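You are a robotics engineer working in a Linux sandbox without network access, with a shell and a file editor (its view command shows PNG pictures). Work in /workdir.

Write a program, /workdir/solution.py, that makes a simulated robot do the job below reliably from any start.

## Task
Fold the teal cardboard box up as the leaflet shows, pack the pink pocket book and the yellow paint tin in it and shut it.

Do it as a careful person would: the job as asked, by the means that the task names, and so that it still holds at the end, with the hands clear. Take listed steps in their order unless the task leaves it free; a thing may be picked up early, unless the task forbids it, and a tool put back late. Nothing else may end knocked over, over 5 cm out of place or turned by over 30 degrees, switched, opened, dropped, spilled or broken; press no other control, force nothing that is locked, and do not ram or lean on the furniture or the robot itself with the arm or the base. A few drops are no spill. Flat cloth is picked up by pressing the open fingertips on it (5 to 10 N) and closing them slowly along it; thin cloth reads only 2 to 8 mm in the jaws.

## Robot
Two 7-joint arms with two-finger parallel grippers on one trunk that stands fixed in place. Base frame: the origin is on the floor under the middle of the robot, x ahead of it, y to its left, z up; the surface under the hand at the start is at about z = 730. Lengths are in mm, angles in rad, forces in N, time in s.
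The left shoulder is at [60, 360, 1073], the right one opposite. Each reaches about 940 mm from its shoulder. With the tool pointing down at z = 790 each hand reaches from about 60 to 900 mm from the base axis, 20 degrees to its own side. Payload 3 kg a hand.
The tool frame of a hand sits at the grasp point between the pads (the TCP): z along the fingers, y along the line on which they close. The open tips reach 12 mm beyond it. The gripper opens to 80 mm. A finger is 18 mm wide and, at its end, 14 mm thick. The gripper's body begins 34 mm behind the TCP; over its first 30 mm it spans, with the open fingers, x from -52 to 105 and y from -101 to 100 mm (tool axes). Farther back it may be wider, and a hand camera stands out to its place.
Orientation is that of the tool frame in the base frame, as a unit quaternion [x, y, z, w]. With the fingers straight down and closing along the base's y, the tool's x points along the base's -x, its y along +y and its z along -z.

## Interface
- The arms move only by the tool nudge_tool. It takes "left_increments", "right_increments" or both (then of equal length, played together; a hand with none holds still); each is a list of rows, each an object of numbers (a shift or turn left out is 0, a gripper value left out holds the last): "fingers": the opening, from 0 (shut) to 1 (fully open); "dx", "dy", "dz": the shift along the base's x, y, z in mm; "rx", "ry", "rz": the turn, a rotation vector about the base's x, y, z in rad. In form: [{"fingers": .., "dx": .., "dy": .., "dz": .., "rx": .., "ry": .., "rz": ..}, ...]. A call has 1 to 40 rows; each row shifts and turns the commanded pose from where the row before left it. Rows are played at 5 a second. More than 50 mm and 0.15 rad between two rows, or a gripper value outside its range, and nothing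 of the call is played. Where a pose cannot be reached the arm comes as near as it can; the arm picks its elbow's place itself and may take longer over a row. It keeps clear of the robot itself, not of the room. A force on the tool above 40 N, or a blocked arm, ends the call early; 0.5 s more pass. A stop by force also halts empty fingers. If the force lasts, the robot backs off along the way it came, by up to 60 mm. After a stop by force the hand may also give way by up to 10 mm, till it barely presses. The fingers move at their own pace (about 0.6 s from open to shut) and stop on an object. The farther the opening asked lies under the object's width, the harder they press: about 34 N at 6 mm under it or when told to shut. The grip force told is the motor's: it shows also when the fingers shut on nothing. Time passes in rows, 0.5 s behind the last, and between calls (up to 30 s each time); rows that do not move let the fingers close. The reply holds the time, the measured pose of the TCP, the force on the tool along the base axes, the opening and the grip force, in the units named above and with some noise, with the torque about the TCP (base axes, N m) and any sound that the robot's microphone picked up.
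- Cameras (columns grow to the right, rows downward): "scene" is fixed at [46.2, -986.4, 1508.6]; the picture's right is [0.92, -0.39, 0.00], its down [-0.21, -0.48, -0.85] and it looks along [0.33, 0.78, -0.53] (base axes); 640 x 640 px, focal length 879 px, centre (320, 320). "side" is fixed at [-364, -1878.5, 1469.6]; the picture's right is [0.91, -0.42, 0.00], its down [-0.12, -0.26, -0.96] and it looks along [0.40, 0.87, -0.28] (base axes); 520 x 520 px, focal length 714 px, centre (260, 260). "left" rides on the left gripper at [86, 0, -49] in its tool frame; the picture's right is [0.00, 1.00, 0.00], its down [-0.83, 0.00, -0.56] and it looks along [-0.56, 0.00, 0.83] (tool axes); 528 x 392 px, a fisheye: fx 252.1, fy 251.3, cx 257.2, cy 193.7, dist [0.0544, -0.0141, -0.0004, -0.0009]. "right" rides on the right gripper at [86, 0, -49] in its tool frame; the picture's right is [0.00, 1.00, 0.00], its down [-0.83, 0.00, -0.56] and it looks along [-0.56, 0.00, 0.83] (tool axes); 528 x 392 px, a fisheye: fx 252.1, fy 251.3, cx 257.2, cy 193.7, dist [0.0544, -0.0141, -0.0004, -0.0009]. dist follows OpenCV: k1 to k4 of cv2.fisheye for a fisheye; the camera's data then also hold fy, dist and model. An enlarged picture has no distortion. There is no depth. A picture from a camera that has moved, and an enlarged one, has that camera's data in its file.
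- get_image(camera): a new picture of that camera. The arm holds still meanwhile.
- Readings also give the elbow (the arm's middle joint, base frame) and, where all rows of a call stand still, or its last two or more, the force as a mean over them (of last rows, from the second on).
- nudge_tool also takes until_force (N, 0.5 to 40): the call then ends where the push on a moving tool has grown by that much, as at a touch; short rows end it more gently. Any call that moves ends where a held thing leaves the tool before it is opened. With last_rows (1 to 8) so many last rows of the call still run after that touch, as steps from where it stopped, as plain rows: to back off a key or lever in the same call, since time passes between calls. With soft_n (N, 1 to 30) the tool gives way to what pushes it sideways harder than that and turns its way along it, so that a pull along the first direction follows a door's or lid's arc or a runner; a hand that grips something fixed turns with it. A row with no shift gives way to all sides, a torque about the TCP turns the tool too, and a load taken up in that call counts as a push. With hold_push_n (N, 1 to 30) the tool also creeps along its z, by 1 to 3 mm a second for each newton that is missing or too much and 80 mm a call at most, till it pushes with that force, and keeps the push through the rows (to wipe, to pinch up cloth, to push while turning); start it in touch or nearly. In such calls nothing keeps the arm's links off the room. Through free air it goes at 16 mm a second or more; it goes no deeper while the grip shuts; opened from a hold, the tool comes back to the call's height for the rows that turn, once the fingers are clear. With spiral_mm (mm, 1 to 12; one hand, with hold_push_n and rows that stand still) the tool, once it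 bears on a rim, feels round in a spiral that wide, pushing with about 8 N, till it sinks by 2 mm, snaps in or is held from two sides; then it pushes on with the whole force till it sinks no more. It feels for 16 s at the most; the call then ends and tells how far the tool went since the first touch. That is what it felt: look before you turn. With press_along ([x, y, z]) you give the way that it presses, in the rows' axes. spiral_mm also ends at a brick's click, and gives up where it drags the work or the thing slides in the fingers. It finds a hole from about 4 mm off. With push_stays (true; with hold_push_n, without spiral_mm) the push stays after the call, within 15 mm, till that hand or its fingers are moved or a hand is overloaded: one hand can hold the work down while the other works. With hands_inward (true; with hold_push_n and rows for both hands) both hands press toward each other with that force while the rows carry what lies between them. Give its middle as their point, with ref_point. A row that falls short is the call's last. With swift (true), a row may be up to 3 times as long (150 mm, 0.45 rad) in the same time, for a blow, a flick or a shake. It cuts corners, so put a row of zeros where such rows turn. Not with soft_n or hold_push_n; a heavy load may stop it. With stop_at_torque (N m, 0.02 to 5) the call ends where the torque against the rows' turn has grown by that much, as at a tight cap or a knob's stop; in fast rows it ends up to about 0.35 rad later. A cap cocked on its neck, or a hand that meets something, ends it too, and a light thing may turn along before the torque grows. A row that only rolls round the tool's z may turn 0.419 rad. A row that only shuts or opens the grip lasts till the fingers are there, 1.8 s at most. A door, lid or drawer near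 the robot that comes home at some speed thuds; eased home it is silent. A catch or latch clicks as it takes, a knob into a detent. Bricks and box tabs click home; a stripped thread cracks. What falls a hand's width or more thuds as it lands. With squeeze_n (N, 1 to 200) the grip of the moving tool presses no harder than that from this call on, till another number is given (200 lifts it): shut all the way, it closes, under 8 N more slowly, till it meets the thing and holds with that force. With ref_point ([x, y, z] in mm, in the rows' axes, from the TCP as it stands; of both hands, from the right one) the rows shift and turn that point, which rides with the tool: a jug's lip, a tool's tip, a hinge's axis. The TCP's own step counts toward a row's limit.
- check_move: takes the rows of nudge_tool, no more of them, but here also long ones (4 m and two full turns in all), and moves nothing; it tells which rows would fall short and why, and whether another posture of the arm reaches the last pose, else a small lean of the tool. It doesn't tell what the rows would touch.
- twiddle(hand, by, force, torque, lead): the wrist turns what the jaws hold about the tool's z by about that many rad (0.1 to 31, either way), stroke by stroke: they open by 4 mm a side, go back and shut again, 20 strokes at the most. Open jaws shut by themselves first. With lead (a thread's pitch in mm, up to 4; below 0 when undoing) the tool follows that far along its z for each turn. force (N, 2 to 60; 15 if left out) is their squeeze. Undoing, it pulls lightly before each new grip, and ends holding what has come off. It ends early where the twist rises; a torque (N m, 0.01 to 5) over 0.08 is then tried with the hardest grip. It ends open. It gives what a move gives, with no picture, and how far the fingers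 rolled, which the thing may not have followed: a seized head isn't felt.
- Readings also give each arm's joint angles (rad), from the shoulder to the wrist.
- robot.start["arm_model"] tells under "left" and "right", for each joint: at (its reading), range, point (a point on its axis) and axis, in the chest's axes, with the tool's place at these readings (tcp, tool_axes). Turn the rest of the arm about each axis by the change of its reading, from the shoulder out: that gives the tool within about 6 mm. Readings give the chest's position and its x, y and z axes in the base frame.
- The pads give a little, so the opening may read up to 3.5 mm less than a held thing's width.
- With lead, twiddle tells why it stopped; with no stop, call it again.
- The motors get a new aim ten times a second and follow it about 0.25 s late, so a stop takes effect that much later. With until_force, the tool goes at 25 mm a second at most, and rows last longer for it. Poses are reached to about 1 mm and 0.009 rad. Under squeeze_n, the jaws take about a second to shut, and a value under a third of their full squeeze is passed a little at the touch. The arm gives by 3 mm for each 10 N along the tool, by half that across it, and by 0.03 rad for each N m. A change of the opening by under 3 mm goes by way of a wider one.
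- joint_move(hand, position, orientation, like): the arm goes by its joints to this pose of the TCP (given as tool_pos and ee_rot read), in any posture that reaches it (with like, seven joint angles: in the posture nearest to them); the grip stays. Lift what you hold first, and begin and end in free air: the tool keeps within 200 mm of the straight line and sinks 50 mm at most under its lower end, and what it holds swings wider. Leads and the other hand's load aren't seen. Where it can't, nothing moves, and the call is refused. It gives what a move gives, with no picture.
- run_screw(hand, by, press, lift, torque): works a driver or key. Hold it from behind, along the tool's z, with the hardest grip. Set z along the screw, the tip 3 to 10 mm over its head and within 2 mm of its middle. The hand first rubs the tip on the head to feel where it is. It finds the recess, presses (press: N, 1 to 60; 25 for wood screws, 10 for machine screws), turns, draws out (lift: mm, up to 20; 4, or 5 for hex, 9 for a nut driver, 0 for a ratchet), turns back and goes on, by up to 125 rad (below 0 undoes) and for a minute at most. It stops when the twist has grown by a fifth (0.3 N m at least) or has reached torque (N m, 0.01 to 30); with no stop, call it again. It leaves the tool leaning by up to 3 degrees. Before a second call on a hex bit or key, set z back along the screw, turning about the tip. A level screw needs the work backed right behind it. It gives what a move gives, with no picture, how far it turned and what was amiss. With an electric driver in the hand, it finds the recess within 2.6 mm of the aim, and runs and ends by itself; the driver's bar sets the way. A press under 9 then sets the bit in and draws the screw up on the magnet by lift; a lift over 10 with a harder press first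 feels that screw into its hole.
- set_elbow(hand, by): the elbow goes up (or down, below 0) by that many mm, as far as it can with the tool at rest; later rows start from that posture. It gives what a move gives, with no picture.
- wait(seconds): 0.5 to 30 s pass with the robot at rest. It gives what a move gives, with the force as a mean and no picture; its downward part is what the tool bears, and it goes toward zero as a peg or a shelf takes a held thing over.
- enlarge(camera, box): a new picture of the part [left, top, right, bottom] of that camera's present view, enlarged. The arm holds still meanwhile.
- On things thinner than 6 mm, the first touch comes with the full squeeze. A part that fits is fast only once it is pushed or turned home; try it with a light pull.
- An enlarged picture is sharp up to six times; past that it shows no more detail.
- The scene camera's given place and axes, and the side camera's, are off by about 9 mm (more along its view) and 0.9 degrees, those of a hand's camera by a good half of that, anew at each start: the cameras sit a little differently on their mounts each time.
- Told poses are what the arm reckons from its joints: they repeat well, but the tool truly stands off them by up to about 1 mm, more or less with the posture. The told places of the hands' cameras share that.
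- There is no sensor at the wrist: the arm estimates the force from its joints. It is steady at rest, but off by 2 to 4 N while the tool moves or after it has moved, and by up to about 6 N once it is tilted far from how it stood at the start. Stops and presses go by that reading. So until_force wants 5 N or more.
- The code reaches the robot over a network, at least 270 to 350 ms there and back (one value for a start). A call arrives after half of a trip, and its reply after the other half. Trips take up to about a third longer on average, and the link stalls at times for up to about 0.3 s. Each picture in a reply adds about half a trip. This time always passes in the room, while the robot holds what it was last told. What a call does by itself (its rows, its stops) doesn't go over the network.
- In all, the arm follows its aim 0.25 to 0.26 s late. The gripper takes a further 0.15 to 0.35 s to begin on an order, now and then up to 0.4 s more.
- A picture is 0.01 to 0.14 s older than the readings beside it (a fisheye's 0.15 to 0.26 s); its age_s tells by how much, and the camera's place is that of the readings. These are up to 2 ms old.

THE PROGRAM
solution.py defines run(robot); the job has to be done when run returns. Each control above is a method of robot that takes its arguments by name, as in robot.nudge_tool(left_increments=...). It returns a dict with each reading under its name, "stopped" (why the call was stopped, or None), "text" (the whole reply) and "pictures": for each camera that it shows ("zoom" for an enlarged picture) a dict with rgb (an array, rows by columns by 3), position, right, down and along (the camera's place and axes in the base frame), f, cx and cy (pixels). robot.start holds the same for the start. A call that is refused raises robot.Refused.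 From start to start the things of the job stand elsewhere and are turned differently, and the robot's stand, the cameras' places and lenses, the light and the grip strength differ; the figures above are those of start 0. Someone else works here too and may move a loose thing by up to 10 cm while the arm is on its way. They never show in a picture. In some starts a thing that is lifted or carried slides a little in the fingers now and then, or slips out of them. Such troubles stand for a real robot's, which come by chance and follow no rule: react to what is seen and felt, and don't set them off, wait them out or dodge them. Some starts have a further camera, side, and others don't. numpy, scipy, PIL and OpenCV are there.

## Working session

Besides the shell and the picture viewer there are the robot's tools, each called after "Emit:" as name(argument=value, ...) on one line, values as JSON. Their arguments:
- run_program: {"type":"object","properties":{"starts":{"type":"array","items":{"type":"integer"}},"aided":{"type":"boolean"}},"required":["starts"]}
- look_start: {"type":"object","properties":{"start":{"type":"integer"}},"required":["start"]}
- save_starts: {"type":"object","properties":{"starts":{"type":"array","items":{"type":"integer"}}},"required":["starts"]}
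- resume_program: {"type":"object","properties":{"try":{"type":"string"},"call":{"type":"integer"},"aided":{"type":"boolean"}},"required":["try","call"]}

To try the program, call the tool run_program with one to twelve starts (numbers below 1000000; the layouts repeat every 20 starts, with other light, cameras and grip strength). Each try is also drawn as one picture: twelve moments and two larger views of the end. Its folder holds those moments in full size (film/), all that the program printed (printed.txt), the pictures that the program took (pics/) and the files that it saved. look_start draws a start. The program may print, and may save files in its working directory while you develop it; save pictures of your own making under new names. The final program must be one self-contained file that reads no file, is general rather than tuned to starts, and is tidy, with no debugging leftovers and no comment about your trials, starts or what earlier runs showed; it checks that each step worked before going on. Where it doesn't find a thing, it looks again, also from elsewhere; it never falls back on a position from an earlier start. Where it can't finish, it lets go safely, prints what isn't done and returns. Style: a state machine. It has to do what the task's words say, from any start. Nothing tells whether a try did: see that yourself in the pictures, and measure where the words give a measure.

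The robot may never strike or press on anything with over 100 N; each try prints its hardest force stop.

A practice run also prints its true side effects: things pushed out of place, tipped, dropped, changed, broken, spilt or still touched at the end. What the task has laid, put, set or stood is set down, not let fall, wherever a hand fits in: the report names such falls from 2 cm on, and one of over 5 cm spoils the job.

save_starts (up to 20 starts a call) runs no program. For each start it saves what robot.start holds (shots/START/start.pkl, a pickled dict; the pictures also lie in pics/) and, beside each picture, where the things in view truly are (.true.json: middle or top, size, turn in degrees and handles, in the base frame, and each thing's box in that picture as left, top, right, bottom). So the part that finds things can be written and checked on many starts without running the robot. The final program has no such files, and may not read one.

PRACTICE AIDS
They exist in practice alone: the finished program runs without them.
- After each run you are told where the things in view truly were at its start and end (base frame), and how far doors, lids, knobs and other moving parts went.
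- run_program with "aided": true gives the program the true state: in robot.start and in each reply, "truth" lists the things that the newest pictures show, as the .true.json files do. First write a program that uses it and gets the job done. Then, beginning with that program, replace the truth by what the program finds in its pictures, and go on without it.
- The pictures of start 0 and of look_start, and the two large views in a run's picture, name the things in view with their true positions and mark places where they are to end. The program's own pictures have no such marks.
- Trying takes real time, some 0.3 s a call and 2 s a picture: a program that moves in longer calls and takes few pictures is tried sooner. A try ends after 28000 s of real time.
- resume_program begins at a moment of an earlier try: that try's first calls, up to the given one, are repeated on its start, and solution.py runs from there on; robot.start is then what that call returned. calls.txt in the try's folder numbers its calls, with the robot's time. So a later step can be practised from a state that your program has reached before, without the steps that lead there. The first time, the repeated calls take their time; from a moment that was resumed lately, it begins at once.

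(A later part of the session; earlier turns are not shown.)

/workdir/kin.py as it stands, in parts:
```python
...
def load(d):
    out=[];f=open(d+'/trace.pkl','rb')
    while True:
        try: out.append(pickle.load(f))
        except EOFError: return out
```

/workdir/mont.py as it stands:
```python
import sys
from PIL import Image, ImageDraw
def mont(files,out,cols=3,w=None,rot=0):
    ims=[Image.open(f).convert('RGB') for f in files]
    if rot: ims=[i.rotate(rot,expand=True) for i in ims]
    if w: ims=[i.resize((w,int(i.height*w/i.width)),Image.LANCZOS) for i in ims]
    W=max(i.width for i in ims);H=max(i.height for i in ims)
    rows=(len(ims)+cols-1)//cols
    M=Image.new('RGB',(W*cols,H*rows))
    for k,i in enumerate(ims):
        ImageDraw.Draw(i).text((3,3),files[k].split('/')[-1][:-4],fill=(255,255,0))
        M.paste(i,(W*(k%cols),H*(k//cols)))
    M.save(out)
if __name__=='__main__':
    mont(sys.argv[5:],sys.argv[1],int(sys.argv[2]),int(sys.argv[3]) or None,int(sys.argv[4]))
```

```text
truly, parts that move: teal cardboard box back wall turns from 90 (shut) to 0 (open) degrees: -0 at the start, -0 to -0 on the way, -0 at the end; teal cardboard box left back ear turns from 90 (shut) to 0 (open) degrees: 0 at the start, 0 to 0 on the way, 0 at the end; teal cardboard box lid turns from 90 (shut) to 0 (open) degrees: 0 at the start, 0 to 0 on the way, 0 at the end; teal cardboard box left lid wing turns from 90 (shut) to 0 (open) degrees: 0 at the start, 0 to 0 on the way, 0 at the end; teal cardboard box left side turns from 90 (shut) to 0 (open) degrees: -0 at the start, -0 to -0 on the way, -0 at the end; teal cardboard box right back ear turns from 90 (shut) to 0 (open) degrees: 0 at the start, 0 to 0 on the way, 0 at the end; teal cardboard box right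 lid wing turns from 90 (shut) to 0 (open) degrees: 0 at the start, 0 to 0 on the way, 0 at the end; teal cardboard box lid flap turns from 90 (shut) to 0 (open) degrees: 0 at the start, 0 to 0 on the way, 0 at the end
Traceback (most recent call last):
  File "solution.py", line 151, in run
    x=min(mid[0],g.T['box leaflet']['centre'][0]-280)
                 ~~~^^^^^^^^^^^^^^^
KeyError: 'box leaflet'

start 3: the program ran to its end; ended at 19 s after 14 calls; force stops 2, the hardest at 40 N; side effects: none; picture: runs/064_start3/film.png
truly, at the start (base frame, mm): teal cardboard box middle [469.0, 57.0, 731.0], turned -166.0 degrees; pink pocket book middle [351.0, 377.0, 740.0], turned 121.0 degrees; teal cardboard box inside top [470.0, 56.0, 733.0], turned -166.0 degrees; yellow paint tin middle [537.0, 371.0, 739.0], turned 111.0 degrees; teal cardboard box left back ear middle [596.0, -15.0, 731.0], turned to 0.0 degrees (shut 90.0, open 0.0); teal cardboard box left lid wing middle [609.0, -114.0, 731.0], turned to 0.0 degrees (shut 90.0, open 0.0); teal cardboard box back wall middle [493.0, -41.0, 731.0], turned to -0.0 degrees (shut 90.0, open 0.0); teal cardboard box left side middle [572.0, 82.0, 731.0], turned to -0.0 degrees (shut 90.0, open 0.0); box leaflet middle [742.0, 148.0, 863.0], turned -94.0 degrees; teal cardboard box lid middle [516.0, -133.0, 731.0], turned to 0.0 degrees (shut 90.0, open 0.0); teal cardboard box right back ear middle [391.0, -65.0, 731.0], turned to 0.0 degrees (shut 90.0, open 0.0); teal cardboard box lid flap middle [537.0, -222.0, 731.0], turned to 0.0 degrees (shut 90.0, open 0.0); teal cardboard box left front ear middle [548.0, 182.0, 731.0], turned to -0.0 degrees (shut 90.0, open 0.0); teal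 cardboard box right lid wing middle [424.0, -159.0, 731.0], turned to 0.0 degrees (shut 90.0, open 0.0); teal cardboard box inner wall middle [433.0, 208.0, 731.0], turned to 0.0 degrees (shut 90.0, open 0.0); teal cardboard box front wall middle [446.0, 155.0, 731.0], turned to -0.0 degrees (shut 90.0, open 0.0)
truly, at the end (base frame, mm): teal cardboard box middle [469.0, 57.0, 731.0], turned -166.0 degrees; pink pocket book middle [351.0, 377.0, 740.0], turned 121.0 degrees; teal cardboard box inside top [470.0, 56.0, 733.0], turned -166.0 degrees; yellow paint tin middle [537.0, 371.0, 739.0], turned 111.0 degrees; teal cardboard box right lid wing middle [424.0, -159.0, 731.0], turned to 0.0 degrees (shut 90.0, open 0.0); teal cardboard box lid middle [516.0, -133.0, 731.0], turned to 0.0 degrees (shut 90.0, open 0.0); teal cardboard box inner wall middle [433.0, 208.0, 731.0], turned to 0.0 degrees (shut 90.0, open 0.0); teal cardboard box left front ear middle [548.0, 182.0, 731.0], turned to -0.0 degrees (shut 90.0, open 0.0); teal cardboard box wall top middle [439.0, 182.0, 731.0], turned to -0.0 degrees (shut 90.0, open 0.0); teal cardboard box back wall middle [493.0, -41.0, 731.0], turned to -0.0 degrees (shut 90.0, open 0.0); teal cardboard box right back ear middle [391.0, -65.0, 731.0], turned to 0.0 degrees (shut 90.0, open 0.0); teal cardboard box lid flap middle [537.0, -222.0, 731.0], turned to 0.0 degrees (shut 90.0, open 0.0); teal cardboard box front wall middle [446.0, 155.0, 731.0], turned to -0.0 degrees (shut 90.0, open 0.0); teal cardboard box left lid wing middle [609.0, -114.0, 731.0], turned to 0.0 degrees (shut 90.0, open 0.0); teal cardboard box left back ear middle [596.0, -15.0, 731.0], turned to 0.0 degrees (shut 90.0, open 0.0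); teal cardboard box right side middle [367.0, 32.0, 731.0], turned to -0.0 degrees (shut 90.0, open 0.0)
truly, parts that move: teal cardboard box left back ear turns from 90 (shut) to 0 (open) degrees: 0 at the start, 0 to 0 on the way, 0 at the end; teal cardboard box left lid wing turns from 90 (shut) to 0 (open) degrees: 0 at the start, 0 to 0 on the way, 0 at the end; teal cardboard box back wall turns from 90 (shut) to 0 (open) degrees: -0 at the start, -0 to -0 on the way, -0 at the end; teal cardboard box left side turns from 90 (shut) to 0 (open) degrees: -0 at the start, -0 to -0 on the way, -0 at the end; teal cardboard box lid turns from 90 (shut) to 0 (open) degrees: 0 at the start, 0 to 0 on the way, 0 at the end; teal cardboard box right back ear turns from 90 (shut) to 0 (open) degrees: 0 at the start, 0 to 0 on the way, 0 at the end; teal cardboard box lid flap turns from 90 (shut) to 0 (open) degrees: 0 at the start, 0 to 0 on the way, 0 at the end; teal cardboard box left front ear turns from 90 (shut) to 0 (open) degrees: -0 at the start, -0 to -0 on the way, -0 at the end

start 4: the program crashed; ended at 3 s after 3 calls; force stops 0; side effects: none; picture: runs/064_start4/film.png
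truly, at the start (base frame, mm): teal cardboard box middle [544.0, -13.0, 731.0], turned 39.0 degrees; pink pocket book middle [524.0, 367.0, 740.0], turned -94.0 degrees; teal cardboard box inside top [543.0, -12.0, 733.0], turned 39.0 degrees; yellow paint tin middle [712.0, 424.0, 739.0], turned 138.0 degrees; teal cardboard box left side middle [462.0, -81.0, 731.0], turned to 0.0 degrees (shut 90.0, open 0.0); teal cardboard box left back ear middle [399.0, -3.0, 731.0], turned to 0.0 degrees (shut 90.0, open 0.0); teal cardboard box back wall middle [480.0, 64.0, 731.0], turned to -0.0 degrees (shut 90.0, open 0.0); teal cardboard box left front ear middle [527.0, -160.0, 731.0], turned to -0.0 degrees (shut 90.0, open 0.0); teal cardboard box front wall middle [608.0, -91.0, 731.0], turned to -0.0 degrees (shut 90.0, open 0.0); teal cardboard box wall top middle [625.0, -112.0, 731.0], turned to -0.0 degrees (shut 90.0, open 0.0); teal cardboard box right side middle [625.0, 54.0, 731.0], turned to -0.0 degrees (shut 90.0, open 0.0); teal cardboard box left lid wing middle [343.0, 80.0, 731.0], turned to 0.0 degrees (shut 90.0, open 0.0); teal cardboard box inner wall middle [642.0, -133.0, 731.0], turned to 0.0 degrees (shut 90.0, open 0.0); teal cardboard box right back ear middle [561.0, 131.0, 731.0], turned to 0.0 degrees (shut 90.0, open 0.0); teal cardboard box lid middle [419.0, 138.0, 731.0], turned to -0.0 degrees (shut 90.0, open 0.0); teal cardboard box right front ear middle [690.0, -25.0, 731.0], turned to -0.0 degrees (shut 90.0, open 0.0)
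truly, at the end (base frame, mm): teal cardboard box middle [544.0, -13.0, 731.0], turned 39.0 degrees; pink pocket book middle [524.0, 367.0, 740.0], turned -94.0 degrees; teal cardboard box inside top [543.0, -12.0, 733.0], turned 39.0 degrees; yellow paint tin middle [712.0, 424.0, 739.0], turned 138.0 degrees; teal cardboard box lid flap middle [361.0, 208.0, 731.0], turned to 0.0 degrees (shut 90.0, open 0.0); teal cardboard box lid middle [419.0, 138.0, 731.0], turned to -0.0 degrees (shut 90.0, open 0.0); teal cardboard box left lid wing middle [343.0, 80.0, 731.0], turned to 0.0 degrees (shut 90.0, open 0.0); teal cardboard box right lid wing middle [491.0, 201.0, 731.0], turned to 0.0 degrees (shut 90.0, open 0.0); teal cardboard box left side middle [462.0, -81.0, 731.0], turned to 0.0 degrees (shut 90.0, open 0.0); teal cardboard box back wall middle [480.0, 64.0, 731.0], turned to -0.0 degrees (shut 90.0, open 0.0); teal cardboard box left back ear middle [399.0, -3.0, 731.0], turned to 0.0 degrees (shut 90.0, open 0.0); teal cardboard box left front ear middle [527.0, -160.0, 731.0], turned to -0.0 degrees (shut 90.0, open 0.0); teal cardboard box right back ear middle [561.0, 131.0, 731.0], turned to 0.0 degrees (shut 90.0, open 0.0)
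truly, parts that move: teal cardboard box left side turns from 90 (shut) to 0 (open) degrees: 0 at the start, 0 to 0 on the way, 0 at the end; teal cardboard box left back ear turns from 90 (shut) to 0 (open) degrees: 0 at the start, 0 to 0 on the way, 0 at the end; teal cardboard box back wall turns from 90 (shut) to 0 (open) degrees: -0 at the start, -0 to -0 on the way, -0 at the end; teal cardboard box left front ear turns from 90 (shut) to 0 (open) degrees: -0 at the start, -0 to -0 on the way, -0 at the end; teal cardboard box front wall turns from 90 (shut) to 0 (open) degrees: -0 at the start, -0 to -0 on the way, -0 at the end; teal cardboard box wall top turns from 90 (shut) to 0 (open) degrees: -0 at the start, -0 to -0 on the way, -0 at the end; teal cardboard box right side turns from 90 (shut) to 0 (open) degrees: -0 at the start, -0 to -0 on the way, -0 at the end; teal cardboard box left lid wing turns from 90 (shut) to 0 (open) degrees: 0 at the start, 0 to 0 on the way, 0 at the end
Traceback (most recent call last):
  File "solution.py", line 151, in run
    x=min(mid[0],g.T['box leaflet']['centre'][0]-280)
                 ~~~^^^^^^^^^^^^^^^
KeyError: 'box leaflet'

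start 5: the program crashed; ended at 4 s after 3 calls; force stops 0; side effects: none; picture: runs/064_start5/film.png
truly, at the start (base frame, mm): teal cardboard box middle [523.0, -18.0, 731.0], turned 24.0 degrees; pink pocket book middle [474.0, 348.0, 740.0], turned -152.0 degrees; teal cardboard box inside top [522.0, -16.0, 733.0], turned 24.0 degrees; yellow paint tin middle [503.0, 467.0, 739.0], turned -58.0 degrees; teal cardboard box left side middle [426.0, -60.0, 731.0], turned to -0.0 degrees (shut 90.0, open 0.0); teal cardboard box left back ear middle [386.0, 32.0, 731.0], turned to 0.0 degrees (shut 90.0, open 0.0); teal cardboard box right lid wing middle [530.0, 203.0, 731.0], turned to 0.0 degrees (shut 90.0, open 0.0); teal cardboard box back wall middle [483.0, 75.0, 731.0], turned to -0.0 degrees (shut 90.0, open 0.0); teal cardboard box lid flap middle [408.0, 245.0, 731.0], turned to 0.0 degrees (shut 90.0, open 0.0); teal cardboard box left front ear middle [468.0, -154.0, 731.0], turned to -0.0 degrees (shut 90.0, open 0.0); teal cardboard box left lid wing middle [356.0, 127.0, 731.0], turned to 0.0 degrees (shut 90.0, open 0.0); teal cardboard box front wall middle [564.0, -110.0, 731.0], turned to -0.0 degrees (shut 90.0, open 0.0); teal cardboard box wall top middle [575.0, -135.0, 731.0], turned to -0.0 degrees (shut 90.0, open 0.0); teal cardboard box lid middle [444.0, 162.0, 731.0], turned to 0.0 degrees (shut 90.0, open 0.0); teal cardboard box inner wall middle [585.0, -160.0, 731.0], turned to 0.0 degrees (shut 90.0, open 0.0); teal cardboard box right side middle [620.0, 25.0, 731.0], turned to -0.0 degrees (shut 90.0, open 0.0)
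truly, at the end (base frame, mm): teal cardboard box middle [523.0, -18.0, 731.0], turned 24.0 degrees; pink pocket book middle [474.0, 348.0, 740.0], turned -152.0 degrees; teal cardboard box inside top [522.0, -16.0, 733.0], turned 24.0 degrees; yellow paint tin middle [503.0, 467.0, 739.0], turned -58.0 degrees; teal cardboard box left lid wing middle [356.0, 127.0, 731.0], turned to 0.0 degrees (shut 90.0, open 0.0); teal cardboard box lid flap middle [408.0, 245.0, 731.0], turned to 0.0 degrees (shut 90.0, open 0.0); teal cardboard box lid middle [444.0, 162.0, 731.0], turned to 0.0 degrees (shut 90.0, open 0.0); teal cardboard box left front ear middle [468.0, -154.0, 731.0], turned to -0.0 degrees (shut 90.0, open 0.0); teal cardboard box left side middle [426.0, -60.0, 731.0], turned to -0.0 degrees (shut 90.0, open 0.0); teal cardboard box left back ear middle [386.0, 32.0, 731.0], turned to 0.0 degrees (shut 90.0, open 0.0); teal cardboard box back wall middle [483.0, 75.0, 731.0], turned to -0.0 degrees (shut 90.0, open 0.0); teal cardboard box right lid wing middle [530.0, 203.0, 731.0], turned to 0.0 degrees (shut 90.0, open 0.0); brown sample album middle [679.0, -412.0, 1096.0], turned -90.0 degrees; teal cardboard box front wall middle [564.0, -110.0, 731.0], turned to -0.0 degrees (shut 90.0, open 0.0); teal cardboard box wall top middle [575.0, -135.0, 731.0], turned to -0.0 degrees (shut 90.0, open 0.0); teal cardboard box inner wall middle [585.0, -160.0, 731.0], turned to 0.0 degrees (shut 90.0, open 0.0)
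truly, parts that move: teal cardboard box left side turns from 90 (shut) to 0 (open) degrees: -0 at the start, -0 to -0 on the way, -0 at the end; teal cardboard box left back ear turns from 90 (shut) to 0 (open) degrees: 0 at the start, 0 to 0 on the way, 0 at the end; teal cardboard box right lid wing turns from 90 (shut) to 0 (open) degrees: 0 at the start, 0 to 0 on the way, 0 at the end; teal cardboard box back wall turns from 90 (shut) to 0 (open) degrees: -0 at the start, -0 to -0 on the way, -0 at the end; teal cardboard box lid flap turns from 90 (shut) to 0 (open) degrees: 0 at the start, 0 to 0 on the way, 0 at the end; teal cardboard box left front ear turns from 90 (shut) to 0 (open) degrees: -0 at the start, -0 to -0 on the way, -0 at the end; teal cardboard box left lid wing turns from 90 (shut) to 0 (open) degrees: 0 at the start, 0 to 0 on the way, 0 at the end; teal cardboard box front wall turns from 90 (shut) to 0 (open) degrees: -0 at the start, -0 to -0 on the way, -0 at the end
Traceback (most recent call last):
  File "solution.py", line 151, in run
    x=min(mid[0],g.T['box leaflet']['centre'][0]-280)
                 ~~~^^^^^^^^^^^^^^^
KeyError: 'box leaflet'

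start 6: the program ran to its end; ended at 16 s after 12 calls; force stops 0; side effects: none; picture: runs/064_start6/film.png
truly, at the start (base frame, mm): teal cardboard box middle [429.0, -12.0, 731.0], turned 5.0 degrees; pink pocket book middle [390.0, 406.0, 740.0], turned 140.0 degrees; teal cardboard box inside top [429.0, -11.0, 733.0], turned 5.0 degrees; yellow paint tin middle [521.0, 395.0, 739.0], turned -83.0 degrees; teal cardboard box lid flap middle [404.0, 274.0, 731.0], turned to 0.0 degrees (shut 90.0, open 0.0); box leaflet middle [724.0, 101.0, 863.0], turned -90.0 degrees; teal cardboard box right side middle [534.0, -3.0, 731.0], turned to -0.0 degrees (shut 90.0, open 0.0); teal cardboard box right back ear middle [525.0, 97.0, 731.0], turned to 0.0 degrees (shut 90.0, open 0.0); teal cardboard box right lid wing middle [506.0, 195.0, 731.0], turned to 0.0 degrees (shut 90.0, open 0.0); teal cardboard box right front ear middle [543.0, -105.0, 731.0], turned to -0.0 degrees (shut 90.0, open 0.0); teal cardboard box back wall middle [420.0, 88.0, 731.0], turned to -0.0 degrees (shut 90.0, open 0.0); teal cardboard box lid middle [412.0, 183.0, 731.0], turned to 0.0 degrees (shut 90.0, open 0.0); teal cardboard box front wall middle [438.0, -113.0, 731.0], turned to -0.0 degrees (shut 90.0, open 0.0); teal cardboard box wall top middle [440.0, -140.0, 731.0], turned to -0.0 degrees (shut 90.0, open 0.0); teal cardboard box inner wall middle [443.0, -167.0, 731.0], turned to 0.0 degrees (shut 90.0, open 0.0); teal cardboard box left side middle [324.0, -22.0, 731.0], turned to -0.0 degrees (shut 90.0, open 0.0)
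truly, at the end (base frame, mm): teal cardboard box middle [429.0, -12.0, 731.0], turned 5.0 degrees; pink pocket book middle [390.0, 406.0, 740.0], turned 140.0 degrees; teal cardboard box inside top [429.0, -11.0, 733.0], turned 5.0 degrees; yellow paint tin middle [521.0, 395.0, 739.0], turned -83.0 degrees; teal cardboard box lid flap middle [404.0, 274.0, 731.0], turned to 0.0 degrees (shut 90.0, open 0.0); teal cardboard box wall top middle [440.0, -140.0, 731.0], turned to -0.0 degrees (shut 90.0, open 0.0); teal cardboard box front wall middle [438.0, -113.0, 731.0], turned to -0.0 degrees (shut 90.0, open 0.0); teal cardboard box inner wall middle [443.0, -167.0, 731.0], turned to 0.0 degrees (shut 90.0, open 0.0); teal cardboard box right lid wing middle [506.0, 195.0, 731.0], turned to 0.0 degrees (shut 90.0, open 0.0); teal cardboard box lid middle [412.0, 183.0, 731.0], turned to 0.0 degrees (shut 90.0, open 0.0); teal cardboard box left front ear middle [333.0, -124.0, 731.0], turned to -0.0 degrees (shut 90.0, open 0.0); teal cardboard box right front ear middle [543.0, -105.0, 731.0], turned to -0.0 degrees (shut 90.0, open 0.0); teal cardboard box left side middle [324.0, -22.0, 731.0], turned to -0.0 degrees (shut 90.0, open 0.0); teal cardboard box left lid wing middle [317.0, 178.0, 731.0], turned to 0.0 degrees (shut 90.0, open 0.0); teal cardboard box right side middle [534.0, -3.0, 731.0], turned to -0.0 degrees (shut 90.0, open 0.0); teal cardboard box back wall middle [420.0, 88.0, 731.0], turned to -0.0 degrees (shut 90.0, open 0.0)
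truly, parts that move: teal cardboard box lid flap turns from 90 (shut) to 0 (open) degrees: 0 at the start, 0 to 0 on the way, 0 at the end; teal cardboard box right side turns from 90 (shut) to 0 (open) degrees: -0 at the start, -0 to -0 on the way, -0 at the end; teal cardboard box right back ear turns from 90 (shut) to 0 (open) degrees: 0 at the start, 0 to 0 on the way, 0 at the end; teal cardboard box right lid wing turns from 90 (shut) to 0 (open) degrees: 0 at the start, 0 to 0 on the way, 0 at the end; teal cardboard box right front ear turns from 90 (shut) to 0 (open) degrees: -0 at the start, -0 to -0 on the way, -0 at the end; teal cardboard box back wall turns from 90 (shut) to 0 (open) degrees: -0 at the start, -0 to -0 on the way, -0 at the end; teal cardboard box lid turns from 90 (shut) to 0 (open) degrees: 0 at the start, 0 to 0 on the way, 0 at the end; teal cardboard box front wall turns from 90 (shut) to 0 (open) degrees: -0 at the start, -0 to -0 on the way, -0 at the end

start 7: the program crashed; ended at 3 s after 3 calls; force stops 0; side effects: none; picture: runs/064_start7/film.png
truly, at the start (base frame, mm): teal cardboard box middle [417.0, -25.0, 731.0], turned -1.0 degrees; pink pocket book middle [344.0, 416.0, 740.0], turned -120.0 degrees; teal cardboard box inside top [417.0, -23.0, 733.0], turned -1.0 degrees; yellow paint tin middle [488.0, 416.0, 739.0], turned 17.0 degrees; teal cardboard box lid flap middle [422.0, 262.0, 731.0], turned to 0.0 degrees (shut 90.0, open 0.0); teal cardboard box right side middle [523.0, -27.0, 731.0], turned to -0.0 degrees (shut 90.0, open 0.0); teal cardboard box right front ear middle [521.0, -129.0, 731.0], turned to -0.0 degrees (shut 90.0, open 0.0); teal cardboard box front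 wall middle [416.0, -126.0, 731.0], turned to -0.0 degrees (shut 90.0, open 0.0); teal cardboard box right back ear middle [524.0, 74.0, 731.0], turned to 0.0 degrees (shut 90.0, open 0.0); teal cardboard box back wall middle [419.0, 76.0, 731.0], turned to -0.0 degrees (shut 90.0, open 0.0); teal cardboard box wall top middle [415.0, -153.0, 731.0], turned to -0.0 degrees (shut 90.0, open 0.0); teal cardboard box inner wall middle [415.0, -180.0, 731.0], turned to 0.0 degrees (shut 90.0, open 0.0); teal cardboard box lid middle [420.0, 171.0, 731.0], turned to 0.0 degrees (shut 90.0, open 0.0); teal cardboard box left side middle [312.0, -23.0, 731.0], turned to -0.0 degrees (shut 90.0, open 0.0); teal cardboard box right lid wing middle [516.0, 173.0, 731.0], turned to 0.0 degrees (shut 90.0, open 0.0); teal cardboard box left front ear middle [310.0, -126.0, 731.0], turned to -0.0 degrees (shut 90.0, open 0.0)
truly, at the end (base frame, mm): teal cardboard box middle [417.0, -25.0, 731.0], turned -1.0 degrees; pink pocket book middle [344.0, 416.0, 740.0], turned -120.0 degrees; teal cardboard box inside top [417.0, -23.0, 733.0], turned -1.0 degrees; yellow paint tin middle [488.0, 416.0, 739.0], turned 17.0 degrees; teal cardboard box left lid wing middle [325.0, 176.0, 731.0], turned to 0.0 degrees (shut 90.0, open 0.0); teal cardboard box left front ear middle [310.0, -126.0, 731.0], turned to -0.0 degrees (shut 90.0, open 0.0); teal cardboard box inner wall middle [415.0, -180.0, 731.0], turned to 0.0 degrees (shut 90.0, open 0.0); teal cardboard box lid middle [420.0, 171.0, 731.0], turned to 0.0 degrees (shut 90.0, open 0.0); teal cardboard box wall top middle [415.0, -153.0, 731.0], turned to -0.0 degrees (shut 90.0, open 0.0); teal cardboard box front wall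 middle [416.0, -126.0, 731.0], turned to -0.0 degrees (shut 90.0, open 0.0); teal cardboard box left back ear middle [313.0, 77.0, 731.0], turned to 0.0 degrees (shut 90.0, open 0.0); teal cardboard box lid flap middle [422.0, 262.0, 731.0], turned to 0.0 degrees (shut 90.0, open 0.0); brown sample album middle [629.0, -412.0, 1096.0], turned -90.0 degrees; teal cardboard box back wall middle [419.0, 76.0, 731.0], turned to -0.0 degrees (shut 90.0, open 0.0); teal cardboard box left side middle [312.0, -23.0, 731.0], turned to -0.0 degrees (shut 90.0, open 0.0); teal cardboard box right lid wing middle [516.0, 173.0, 731.0], turned to 0.0 degrees (shut 90.0, open 0.0)
truly, parts that move: teal cardboard box lid flap turns from 90 (shut) to 0 (open) degrees: 0 at the start, 0 to 0 on the way, 0 at the end; teal cardboard box right side turns from 90 (shut) to 0 (open) degrees: -0 at the start, -0 to -0 on the way, -0 at the end; teal cardboard box right front ear turns from 90 (shut) to 0 (open) degrees: -0 at the start, -0 to -0 on the way, -0 at the end; teal cardboard box front wall turns from 90 (shut) to 0 (open) degrees: -0 at the start, -0 to -0 on the way, -0 at the end; teal cardboard box right back ear turns from 90 (shut) to 0 (open) degrees: 0 at the start, 0 to 0 on the way, 0 at the end; teal cardboard box back wall turns from 90 (shut) to 0 (open) degrees: -0 at the start, -0 to -0 on the way, -0 at the end; teal cardboard box wall top turns from 90 (shut) to 0 (open) degrees: -0 at the start, -0 to -0 on the way, -0 at the end; teal cardboard box inner wall turns from 90 (shut) to 0 (open) degrees: 0 at the start, 0 to 0 on the way, 0 at the end
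Traceback (most recent call last):
  File "solution.py", line 151, in run
    x=min(mid[0],g.T['box leaflet']['centre'][0]-280)
                 ~~~^^^^^^^^^^^^^^^
KeyError: 'box leaflet'

start 8: the program crashed; ended at 4 s after 3 calls; force stops 0; side effects: none; picture: runs/064_start8/film.png
truly, at the start (base frame, mm): teal cardboard box middle [478.0, -91.0, 731.0], turned -5.0 degrees; pink pocket book middle [467.0, 407.0, 740.0], turned -69.0 degrees; teal cardboard box inside top [478.0, -89.0, 733.0], turned -5.0 degrees; yellow paint tin middle [599.0, 356.0, 739.0], turned 105.0 degrees; teal cardboard box back wall middle [488.0, 10.0, 731.0], turned to -0.0 degrees (shut 90.0, open 0.0); teal cardboard box right side middle [583.0, -101.0, 731.0], turned to -0.0 degrees (shut 90.0, open 0.0); teal cardboard box left side middle [373.0, -81.0, 731.0], turned to -0.0 degrees (shut 90.0, open 0.0); teal cardboard box right back ear middle [593.0, -1.0, 731.0], turned to 0.0 degrees (shut 90.0, open 0.0); teal cardboard box front wall middle [468.0, -191.0, 731.0], turned to -0.0 degrees (shut 90.0, open 0.0); teal cardboard box left back ear middle [383.0, 19.0, 731.0], turned to 0.0 degrees (shut 90.0, open 0.0); teal cardboard box wall top middle [466.0, -218.0, 731.0], turned to -0.0 degrees (shut 90.0, open 0.0); teal cardboard box right front ear middle [573.0, -203.0, 731.0], turned to -0.0 degrees (shut 90.0, open 0.0); teal cardboard box left front ear middle [363.0, -183.0, 731.0], turned to -0.0 degrees (shut 90.0, open 0.0); teal cardboard box lid middle [497.0, 105.0, 731.0], turned to 0.0 degrees (shut 90.0, open 0.0); teal cardboard box inner wall middle [463.0, -245.0, 731.0], turned to 0.0 degrees (shut 90.0, open 0.0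); teal cardboard box right lid wing middle [592.0, 99.0, 731.0], turned to 0.0 degrees (shut 90.0, open 0.0)
truly, at the end (base frame, mm): teal cardboard box middle [478.0, -91.0, 731.0], turned -5.0 degrees; pink pocket book middle [467.0, 407.0, 740.0], turned -69.0 degrees; teal cardboard box inside top [478.0, -89.0, 733.0], turned -5.0 degrees; yellow paint tin middle [599.0, 356.0, 739.0], turned 105.0 degrees; teal cardboard box left front ear middle [363.0, -183.0, 731.0], turned to -0.0 degrees (shut 90.0, open 0.0); teal cardboard box left lid wing middle [402.0, 117.0, 731.0], turned to 0.0 degrees (shut 90.0, open 0.0); teal cardboard box left side middle [373.0, -81.0, 731.0], turned to -0.0 degrees (shut 90.0, open 0.0); teal cardboard box front wall middle [468.0, -191.0, 731.0], turned to -0.0 degrees (shut 90.0, open 0.0); teal cardboard box wall top middle [466.0, -218.0, 731.0], turned to -0.0 degrees (shut 90.0, open 0.0); teal cardboard box inner wall middle [463.0, -245.0, 731.0], turned to 0.0 degrees (shut 90.0, open 0.0); teal cardboard box lid flap middle [505.0, 195.0, 731.0], turned to 0.0 degrees (shut 90.0, open 0.0); teal cardboard box left back ear middle [383.0, 19.0, 731.0], turned to 0.0 degrees (shut 90.0, open 0.0); teal cardboard box lid middle [497.0, 105.0, 731.0], turned to 0.0 degrees (shut 90.0, open 0.0); teal cardboard box back wall middle [488.0, 10.0, 731.0], turned to -0.0 degrees (shut 90.0, open 0.0); teal cardboard box right front ear middle [573.0, -203.0, 731.0], turned to -0.0 degrees (shut 90.0, open 0.0); teal cardboard box right side middle [583.0, -101.0, 731.0], turned to -0.0 degrees (shut 90.0, open 0.0)
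truly, parts that move: teal cardboard box back wall turns from 90 (shut) to 0 (open) degrees: -0 at the start, -0 to -0 on the way, -0 at the end; teal cardboard box right side turns from 90 (shut) to 0 (open) degrees: -0 at the start, -0 to -0 on the way, -0 at the end; teal cardboard box left side turns from 90 (shut) to 0 (open) degrees: -0 at the start, -0 to -0 on the way, -0 at the end; teal cardboard box right back ear turns from 90 (shut) to 0 (open) degrees: 0 at the start, 0 to 0 on the way, 0 at the end; teal cardboard box front wall turns from 90 (shut) to 0 (open) degrees: -0 at the start, -0 to -0 on the way, -0 at the end; teal cardboard box left back ear turns from 90 (shut) to 0 (open) degrees: 0 at the start, 0 to 0 on the way, 0 at the end; teal cardboard box wall top turns from 90 (shut) to 0 (open) degrees: -0 at the start, -0 to -0 on the way, -0 at the end; teal cardboard box right front ear turns from 90 (shut) to 0 (open) degrees: -0 at the start, -0 to -0 on the way, -0 at the end
Traceback (most recent call last):
  File "solution.py", line 151, in run
    x=min(mid[0],g.T['box leaflet']['centre'][0]-280)
                 ~~~^^^^^^^^^^^^^^^
KeyError: 'box leaflet'

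start 9: the program crashed; ended at 9 s after 6 calls; force stops 3, the hardest at 46 N; side effects: none; picture: runs/064_start9/film.png
truly, at the start (base frame, mm): teal cardboard box middle [587.0, 21.0, 731.0], turned 134.0 degrees; pink pocket book middle [443.0, 374.0, 740.0], turned -128.0 degrees; teal cardboard box inside top [586.0, 20.0, 733.0], turned 134.0 degrees; yellow paint tin middle [608.0, 332.0, 739.0], turned 35.0 degrees; teal cardboard box back wall middle [514.0, -49.0, 731.0], turned to -0.0 degrees (shut 90.0, open 0.0); teal cardboard box lid middle [446.0, -115.0, 731.0], turned to 0.0 degrees (shut 90.0, open 0.0); teal cardboard box right lid wing middle [377.0, -48.0, 731.0], turned to 0.0 degrees (shut 90.0, open 0.0); teal cardboard box right back ear middle [442.0, 28.0, 731.0], turned to 0.0 degrees (shut 90.0, open 0.0); teal cardboard box left lid wing middle [509.0, -186.0, 731.0], turned to 0.0 degrees (shut 90.0, open 0.0); teal cardboard box left back ear middle [588.0, -125.0, 731.0], turned to 0.0 degrees (shut 90.0, open 0.0); teal cardboard box lid flap middle [380.0, -178.0, 731.0], turned to 0.0 degrees (shut 90.0, open 0.0); teal cardboard box right side middle [514.0, 97.0, 731.0], turned to 0.0 degrees (shut 90.0, open 0.0); teal cardboard box left side middle [660.0, -55.0, 731.0], turned to -0.0 degrees (shut 90.0, open 0.0); teal cardboard box right front ear middle [588.0, 168.0, 731.0], turned to -0.0 degrees (shut 90.0, open 0.0); teal cardboard box front wall middle [660.0, 91.0, 731.0], turned to -0.0 degrees (shut 90.0, open 0.0); teal cardboard box left front ear middle [734.0, 16.0, 731.0], turned to -0.0 degrees (shut 90.0, open 0.0)
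truly, at the end (base frame, mm): teal cardboard box middle [587.0, 21.0, 731.0], turned 134.0 degrees; pink pocket book middle [443.0, 374.0, 740.0], turned -128.0 degrees; teal cardboard box inside top [586.0, 20.0, 733.0], turned 134.0 degrees; yellow paint tin middle [608.0, 332.0, 739.0], turned 35.0 degrees; teal cardboard box lid flap middle [380.0, -178.0, 731.0], turned to 0.0 degrees (shut 90.0, open 0.0); teal cardboard box lid middle [446.0, -115.0, 731.0], turned to 0.0 degrees (shut 90.0, open 0.0); teal cardboard box right lid wing middle [377.0, -48.0, 731.0], turned to 0.0 degrees (shut 90.0, open 0.0); teal cardboard box left lid wing middle [509.0, -186.0, 731.0], turned to 0.0 degrees (shut 90.0, open 0.0); teal cardboard box right back ear middle [442.0, 28.0, 731.0], turned to 0.0 degrees (shut 90.0, open 0.0); teal cardboard box right side middle [514.0, 97.0, 731.0], turned to 0.0 degrees (shut 90.0, open 0.0); teal cardboard box back wall middle [514.0, -49.0, 731.0], turned to -0.0 degrees (shut 90.0, open 0.0); teal cardboard box right front ear middle [588.0, 168.0, 731.0], turned to -0.0 degrees (shut 90.0, open 0.0); teal cardboard box left back ear middle [588.0, -125.0, 731.0], turned to 0.0 degrees (shut 90.0, open 0.0)
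truly, parts that move: teal cardboard box back wall turns from 90 (shut) to 0 (open) degrees: -0 at the start, -0 to -0 on the way, -0 at the end; teal cardboard box lid turns from 90 (shut) to 0 (open) degrees: 0 at the start, 0 to 0 on the way, 0 at the end; teal cardboard box right lid wing turns from 90 (shut) to 0 (open) degrees: 0 at the start, 0 to 0 on the way, 0 at the end; teal cardboard box right back ear turns from 90 (shut) to 0 (open) degrees: 0 at the start, 0 to 0 on the way, 0 at the end; teal cardboard box left lid wing turns from 90 (shut) to 0 (open) degrees: 0 at the start, 0 to 0 on the way, 0 at the end; teal cardboard box left back ear turns from 90 (shut) to 0 (open) degrees: 0 at the start, 0 to 0 on the way, 0 at the end; teal cardboard box lid flap turns from 90 (shut) to 0 (open) degrees: 0 at the start, 0 to 0 on the way, 0 at the end; teal cardboard box right side turns from 90 (shut) to 0 (open) degrees: 0 at the start, 0 to 0 on the way, 0 at the end
Traceback (most recent call last):
  File "solution.py", line 151, in run
    x=min(mid[0],g.T['box leaflet']['centre'][0]-280)
                 ~~~^^^^^^^^^^^^^^^
KeyError: 'box leaflet'

start 10: the program ran to its end; ended at 15 s after 12 calls; force stops 0; side effects: none; picture: runs/064_start10/film.png
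truly, at the start (base frame, mm): teal cardboard box middle [473.0, 3.0, 731.0], turned 16.0 degrees; pink pocket book middle [328.0, 425.0, 740.0], turned -173.0 degrees; teal cardboard box inside top [472.0, 5.0, 733.0], turned 16.0 degrees; yellow paint tin middle [672.0, 416.0, 739.0], turned 107.0 degrees; teal cardboard box lid flap middle [391.0, 279.0, 731.0], turned to 0.0 degrees (shut 90.0, open 0.0); teal cardboard box lid middle [417.0, 192.0, 731.0], turned to 0.0 degrees (shut 90.0, open 0.0); teal cardboard box right lid wing middle [508.0, 221.0, 731.0], turned to 0.0 degrees (shut 90.0, open 0.0); teal cardboard box front wall middle [501.0, -93.0, 731.0], turned to -0.0 degrees (shut 90.0, open 0.0); teal cardboard box wall top middle [509.0, -120.0, 731.0], turned to -0.0 degrees (shut 90.0, open 0.0); teal cardboard box left lid wing middle [325.0, 167.0, 731.0], turned to 0.0 degrees (shut 90.0, open 0.0); teal cardboard box inner wall middle [517.0, -145.0, 731.0], turned to 0.0 degrees (shut 90.0, open 0.0); teal cardboard box left side middle [371.0, -27.0, 731.0], turned to -0.0 degrees (shut 90.0, open 0.0); teal cardboard box left front ear middle [401.0, -125.0, 731.0], turned to -0.0 degrees (shut 90.0, open 0.0); teal cardboard box right side middle [574.0, 33.0, 731.0], turned to -0.0 degrees (shut 90.0, open 0.0); teal cardboard box right front ear middle [603.0, -65.0, 731.0], turned to -0.0 degrees (shut 90.0, open 0.0); box leaflet middle [731.0, 35.0, 863.0], turned -94.0 degrees
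truly, at the end (base frame, mm): teal cardboard box middle [473.0, 3.0, 731.0], turned 16.0 degrees; pink pocket book middle [328.0, 425.0, 740.0], turned -173.0 degrees; teal cardboard box inside top [472.0, 5.0, 733.0], turned 16.0 degrees; yellow paint tin middle [672.0, 416.0, 739.0], turned 107.0 degrees; teal cardboard box right lid wing middle [508.0, 221.0, 731.0], turned to 0.0 degrees (shut 90.0, open 0.0); teal cardboard box lid flap middle [391.0, 279.0, 731.0], turned to 0.0 degrees (shut 90.0, open 0.0); teal cardboard box left front ear middle [401.0, -125.0, 731.0], turned to -0.0 degrees (shut 90.0, open 0.0); teal cardboard box wall top middle [509.0, -120.0, 731.0], turned to -0.0 degrees (shut 90.0, open 0.0); teal cardboard box front wall middle [501.0, -93.0, 731.0], turned to -0.0 degrees (shut 90.0, open 0.0); teal cardboard box inner wall middle [517.0, -145.0, 731.0], turned to 0.0 degrees (shut 90.0, open 0.0); teal cardboard box lid middle [417.0, 192.0, 731.0], turned to 0.0 degrees (shut 90.0, open 0.0); teal cardboard box left side middle [371.0, -27.0, 731.0], turned to -0.0 degrees (shut 90.0, open 0.0); teal cardboard box right back ear middle [545.0, 129.0, 731.0], turned to 0.0 degrees (shut 90.0, open 0.0); teal cardboard box right front ear middle [603.0, -65.0, 731.0], turned to -0.0 degrees (shut 90.0, open 0.0); teal cardboard box back wall middle [444.0, 100.0, 731.0], turned to -0.0 degrees (shut 90.0, open 0.0); teal cardboard box left lid wing middle [325.0, 167.0, 731.0], turned to 0.0 degrees (shut 90.0, open 0.0)
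truly, parts that move: teal cardboard box lid flap turns from 90 (shut) to 0 (open) degrees: 0 at the start, 0 to 0 on the way, 0 at the end; teal cardboard box lid turns from 90 (shut) to 0 (open) degrees: 0 at the start, 0 to 0 on the way, 0 at the end; teal cardboard box right lid wing turns from 90 (shut) to 0 (open) degrees: 0 at the start, 0 to 0 on the way, 0 at the end; teal cardboard box front wall turns from 90 (shut) to 0 (open) degrees: -0 at the start, -0 to -0 on the way, -0 at the end; teal cardboard box wall top turns from 90 (shut) to 0 (open) degrees: -0 at the start, -0 to -0 on the way, -0 at the end; teal cardboard box left lid wing turns from 90 (shut) to 0 (open) degrees: 0 at the start, 0 to 0 on the way, 0 at the end; teal cardboard box inner wall turns from 90 (shut) to 0 (open) degrees: 0 at the start, 0 to 0 on the way, 0 at the end; teal cardboard box left side turns from 90 (shut) to 0 (open) degrees: -0 at the start, -0 to -0 on the way, -0 at the end

start 11: the program ran to its end; ended at 16 s after 12 calls; force stops 0; side effects: none; picture: runs/064_start11/film.png
truly, at the start (base frame, mm): teal cardboard box middle [476.0, -94.0, 731.0], turned -7.0 degrees; pink pocket book middle [380.0, 308.0, 740.0], turned -3.0 degrees; teal cardboard box inside top [476.0, -93.0, 733.0], turned -7.0 degrees; yellow paint tin middle [417.0, 420.0, 739.0], turned 97.0 degrees; box leaflet middle [785.0, 35.0, 863.0], turned -80.0 degrees; teal cardboard box right back ear middle [592.0, -7.0, 731.0], turned to 0.0 degrees (shut 90.0, open 0.0); teal cardboard box right side middle [581.0, -107.0, 731.0], turned to -0.0 degrees (shut 90.0, open 0.0); teal cardboard box right lid wing middle [594.0, 93.0, 731.0], turned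 to 0.0 degrees (shut 90.0, open 0.0); teal cardboard box lid flap middle [509.0, 191.0, 731.0], turned to 0.0 degrees (shut 90.0, open 0.0); teal cardboard box back wall middle [487.0, 6.0, 731.0], turned to -0.0 degrees (shut 90.0, open 0.0); teal cardboard box right front ear middle [569.0, -208.0, 731.0], turned to -0.0 degrees (shut 90.0, open 0.0); teal cardboard box lid middle [499.0, 101.0, 731.0], turned to 0.0 degrees (shut 90.0, open 0.0); teal cardboard box left lid wing middle [404.0, 115.0, 731.0], turned to 0.0 degrees (shut 90.0, open 0.0); brown sample album middle [679.0, -412.0, 1096.0], turned -90.0 degrees; teal cardboard box front wall middle [464.0, -194.0, 731.0], turned to -0.0 degrees (shut 90.0, open 0.0); teal cardboard box left back ear middle [383.0, 18.0, 731.0], turned to 0.0 degrees (shut 90.0, open 0.0)
truly, at the end (base frame, mm): teal cardboard box middle [476.0, -94.0, 731.0], turned -7.0 degrees; pink pocket book middle [380.0, 308.0, 740.0], turned -3.0 degrees; teal cardboard box inside top [476.0, -93.0, 733.0], turned -7.0 degrees; yellow paint tin middle [417.0, 420.0, 739.0], turned 97.0 degrees; teal cardboard box lid flap middle [509.0, 191.0, 731.0], turned to 0.0 degrees (shut 90.0, open 0.0); teal cardboard box front wall middle [464.0, -194.0, 731.0], turned to -0.0 degrees (shut 90.0, open 0.0); teal cardboard box wall top middle [461.0, -221.0, 731.0], turned to -0.0 degrees (shut 90.0, open 0.0); teal cardboard box right side middle [581.0, -107.0, 731.0], turned to -0.0 degrees (shut 90.0, open 0.0); teal cardboard box right front ear middle [569.0, -208.0, 731.0], turned to -0.0 degrees (shut 90.0, open 0.0); teal cardboard box inner wall middle [458.0, -248.0, 731.0], turned to 0.0 degrees (shut 90.0, open 0.0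); teal cardboard box left side middle [371.0, -82.0, 731.0], turned to -0.0 degrees (shut 90.0, open 0.0); teal cardboard box left front ear middle [359.0, -184.0, 731.0], turned to -0.0 degrees (shut 90.0, open 0.0); teal cardboard box back wall middle [487.0, 6.0, 731.0], turned to -0.0 degrees (shut 90.0, open 0.0); teal cardboard box right back ear middle [592.0, -7.0, 731.0], turned to 0.0 degrees (shut 90.0, open 0.0); teal cardboard box lid middle [499.0, 101.0, 731.0], turned to 0.0 degrees (shut 90.0, open 0.0); teal cardboard box left back ear middle [383.0, 18.0, 731.0], turned to 0.0 degrees (shut 90.0, open 0.0)
truly, parts that move: teal cardboard box right back ear turns from 90 (shut) to 0 (open) degrees: 0 at the start, 0 to 0 on the way, 0 at the end; teal cardboard box right side turns from 90 (shut) to 0 (open) degrees: -0 at the start, -0 to -0 on the way, -0 at the end; teal cardboard box right lid wing turns from 90 (shut) to 0 (open) degrees: 0 at the start, 0 to 0 on the way, 0 at the end; teal cardboard box lid flap turns from 90 (shut) to 0 (open) degrees: 0 at the start, 0 to 0 on the way, 0 at the end; teal cardboard box back wall turns from 90 (shut) to 0 (open) degrees: -0 at the start, -0 to -0 on the way, -0 at the end; teal cardboard box right front ear turns from 90 (shut) to 0 (open) degrees: -0 at the start, -0 to -0 on the way, -0 at the end; teal cardboard box lid turns from 90 (shut) to 0 (open) degrees: 0 at the start, 0 to 0 on the way, 0 at the end; teal cardboard box left lid wing turns from 90 (shut) to 0 (open) degrees: 0 at the start, 0 to 0 on the way, 0 at the end
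```

```bash
cd /workdir; ls runs | tail -12
```

```text
064_start0
064_start1
064_start10
064_start11
064_start2
064_start3
064_start4
064_start5
064_start6
064_start7
064_start8
064_start9
```

```bash
cd /workdir; ls runs/064_start10/pics; python3 mont.py tmp/a.png 4 500 0 $(ls runs/064_start10/pics/*.png | grep -v 000_) runs/064_start4/pics/00[23]*.png runs/064_start7/pics/00[23]*.png; cat runs/064_start10/pics/002_left.json; python3 - <<'E'
import pickle
o,T=pickle.load(open('/workdir/runs/064_start10/out.pkl','rb'))
print({k:(v if k!='rgb' else v.shape) for k,v in o[0][1].items()})
st=pickle.load(open('/workdir/shots/10/start.pkl','rb'));print(st.keys());print(st['arm_model']['left'])
E
```

```text
000_left.json
000_left.png
000_right.json
000_right.png
000_scene.json
000_scene.png
000_side.json
000_side.png
002_left.json
002_left.png
003_right.json
003_right.png
006_left.json
006_left.png
007_right.json
007_right.png
009_left.json
009_left.png
010_right.json
010_right.png
013_left.json
013_left.png
014_right.json
014_right.png
{"position": [258.5, 190.5, 1148.6], "right": [0.0061, 1.0, -0.0001], "down": [0.9387, -0.0057, 0.3446], "along": [0.3446, -0.0022, -0.9388], "f": 252.1, "cx": 257.2, "cy": 193.7, "fy": 251.3, "dist": [0.0544, -0.0141, -0.0004, -0.0009], "model": "fisheye", "age_s": 0.222}{'position': array([ 258.5,  190.5, 1148.6]), 'right': array([ 6.1e-03,  1.0e+00, -1.0e-04]), 'down': array([ 0.9387, -0.0057,  0.3446]), 'along': array([ 0.3446, -0.0022, -0.9388]), 'f': 252.1, 'cx': 257.2, 'cy': 193.7, 'fy': 251.3, 'dist': array([ 0.0544, -0.0141, -0.0004, -0.0009]), 'model': 'fisheye', 'age_s': 0.222, 'rgb': (392, 528, 3)}
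dict_keys(['stopped', 'text', 'clock', 'left_tool_pos', 'left_ee_rot', 'left_force', 'left_torque', 'left_width', 'left_finger_force', 'left_joint angles', 'left_elbow', 'right_tool_pos', 'right_ee_rot', 'right_force', 'right_torque', 'right_width', 'right_finger_force', 'right_joint angles', 'right_elbow', 'chest position', 'chest axes', 'pictures', 'arm_model'])
{'at': [0.00122, -0.46914, 0.07208, 2.77019, 0.04398, 0.84055, 0.03595], 'range': [[-2.86234, 2.86234], [-1.72788, 1.72788], [-2.86234, 2.86234], [0.10472, 3.03687], [-2.86234, 2.86234], [-0.57596, 3.12414], [-3.64774, 2.07694]], 'point': [[60.0, 360.0, 0.0], [60.0, 360.0, 0.0], [-82.9, 360.2, 281.9], [-9.5, 354.2, 319.1], [331.1, 338.2, 124.1], [331.1, 338.2, 124.1], [419.0, 335.0, 17.1]], 'axis': [[0.0, 0.0, -1.0], [0.0013, 1.0, 0.0], [0.4522, -0.0006, -0.8919], [0.0655, 0.9973, 0.0325], [-0.7441, 0.0271, 0.6675], [0.0362, 0.9993, -0.0002], [0.0006, 0.0001, 1.0]], 'slides': [False, False, False, False, False, False, False], 'tcp': [418.9, 334.9, -82.9], 'tool_axes': [[-1.0, 0.0002, 0.0006], [0.0002, 1.0, -0.0001], [-0.0006, -0.0001, -1.0]]}
```

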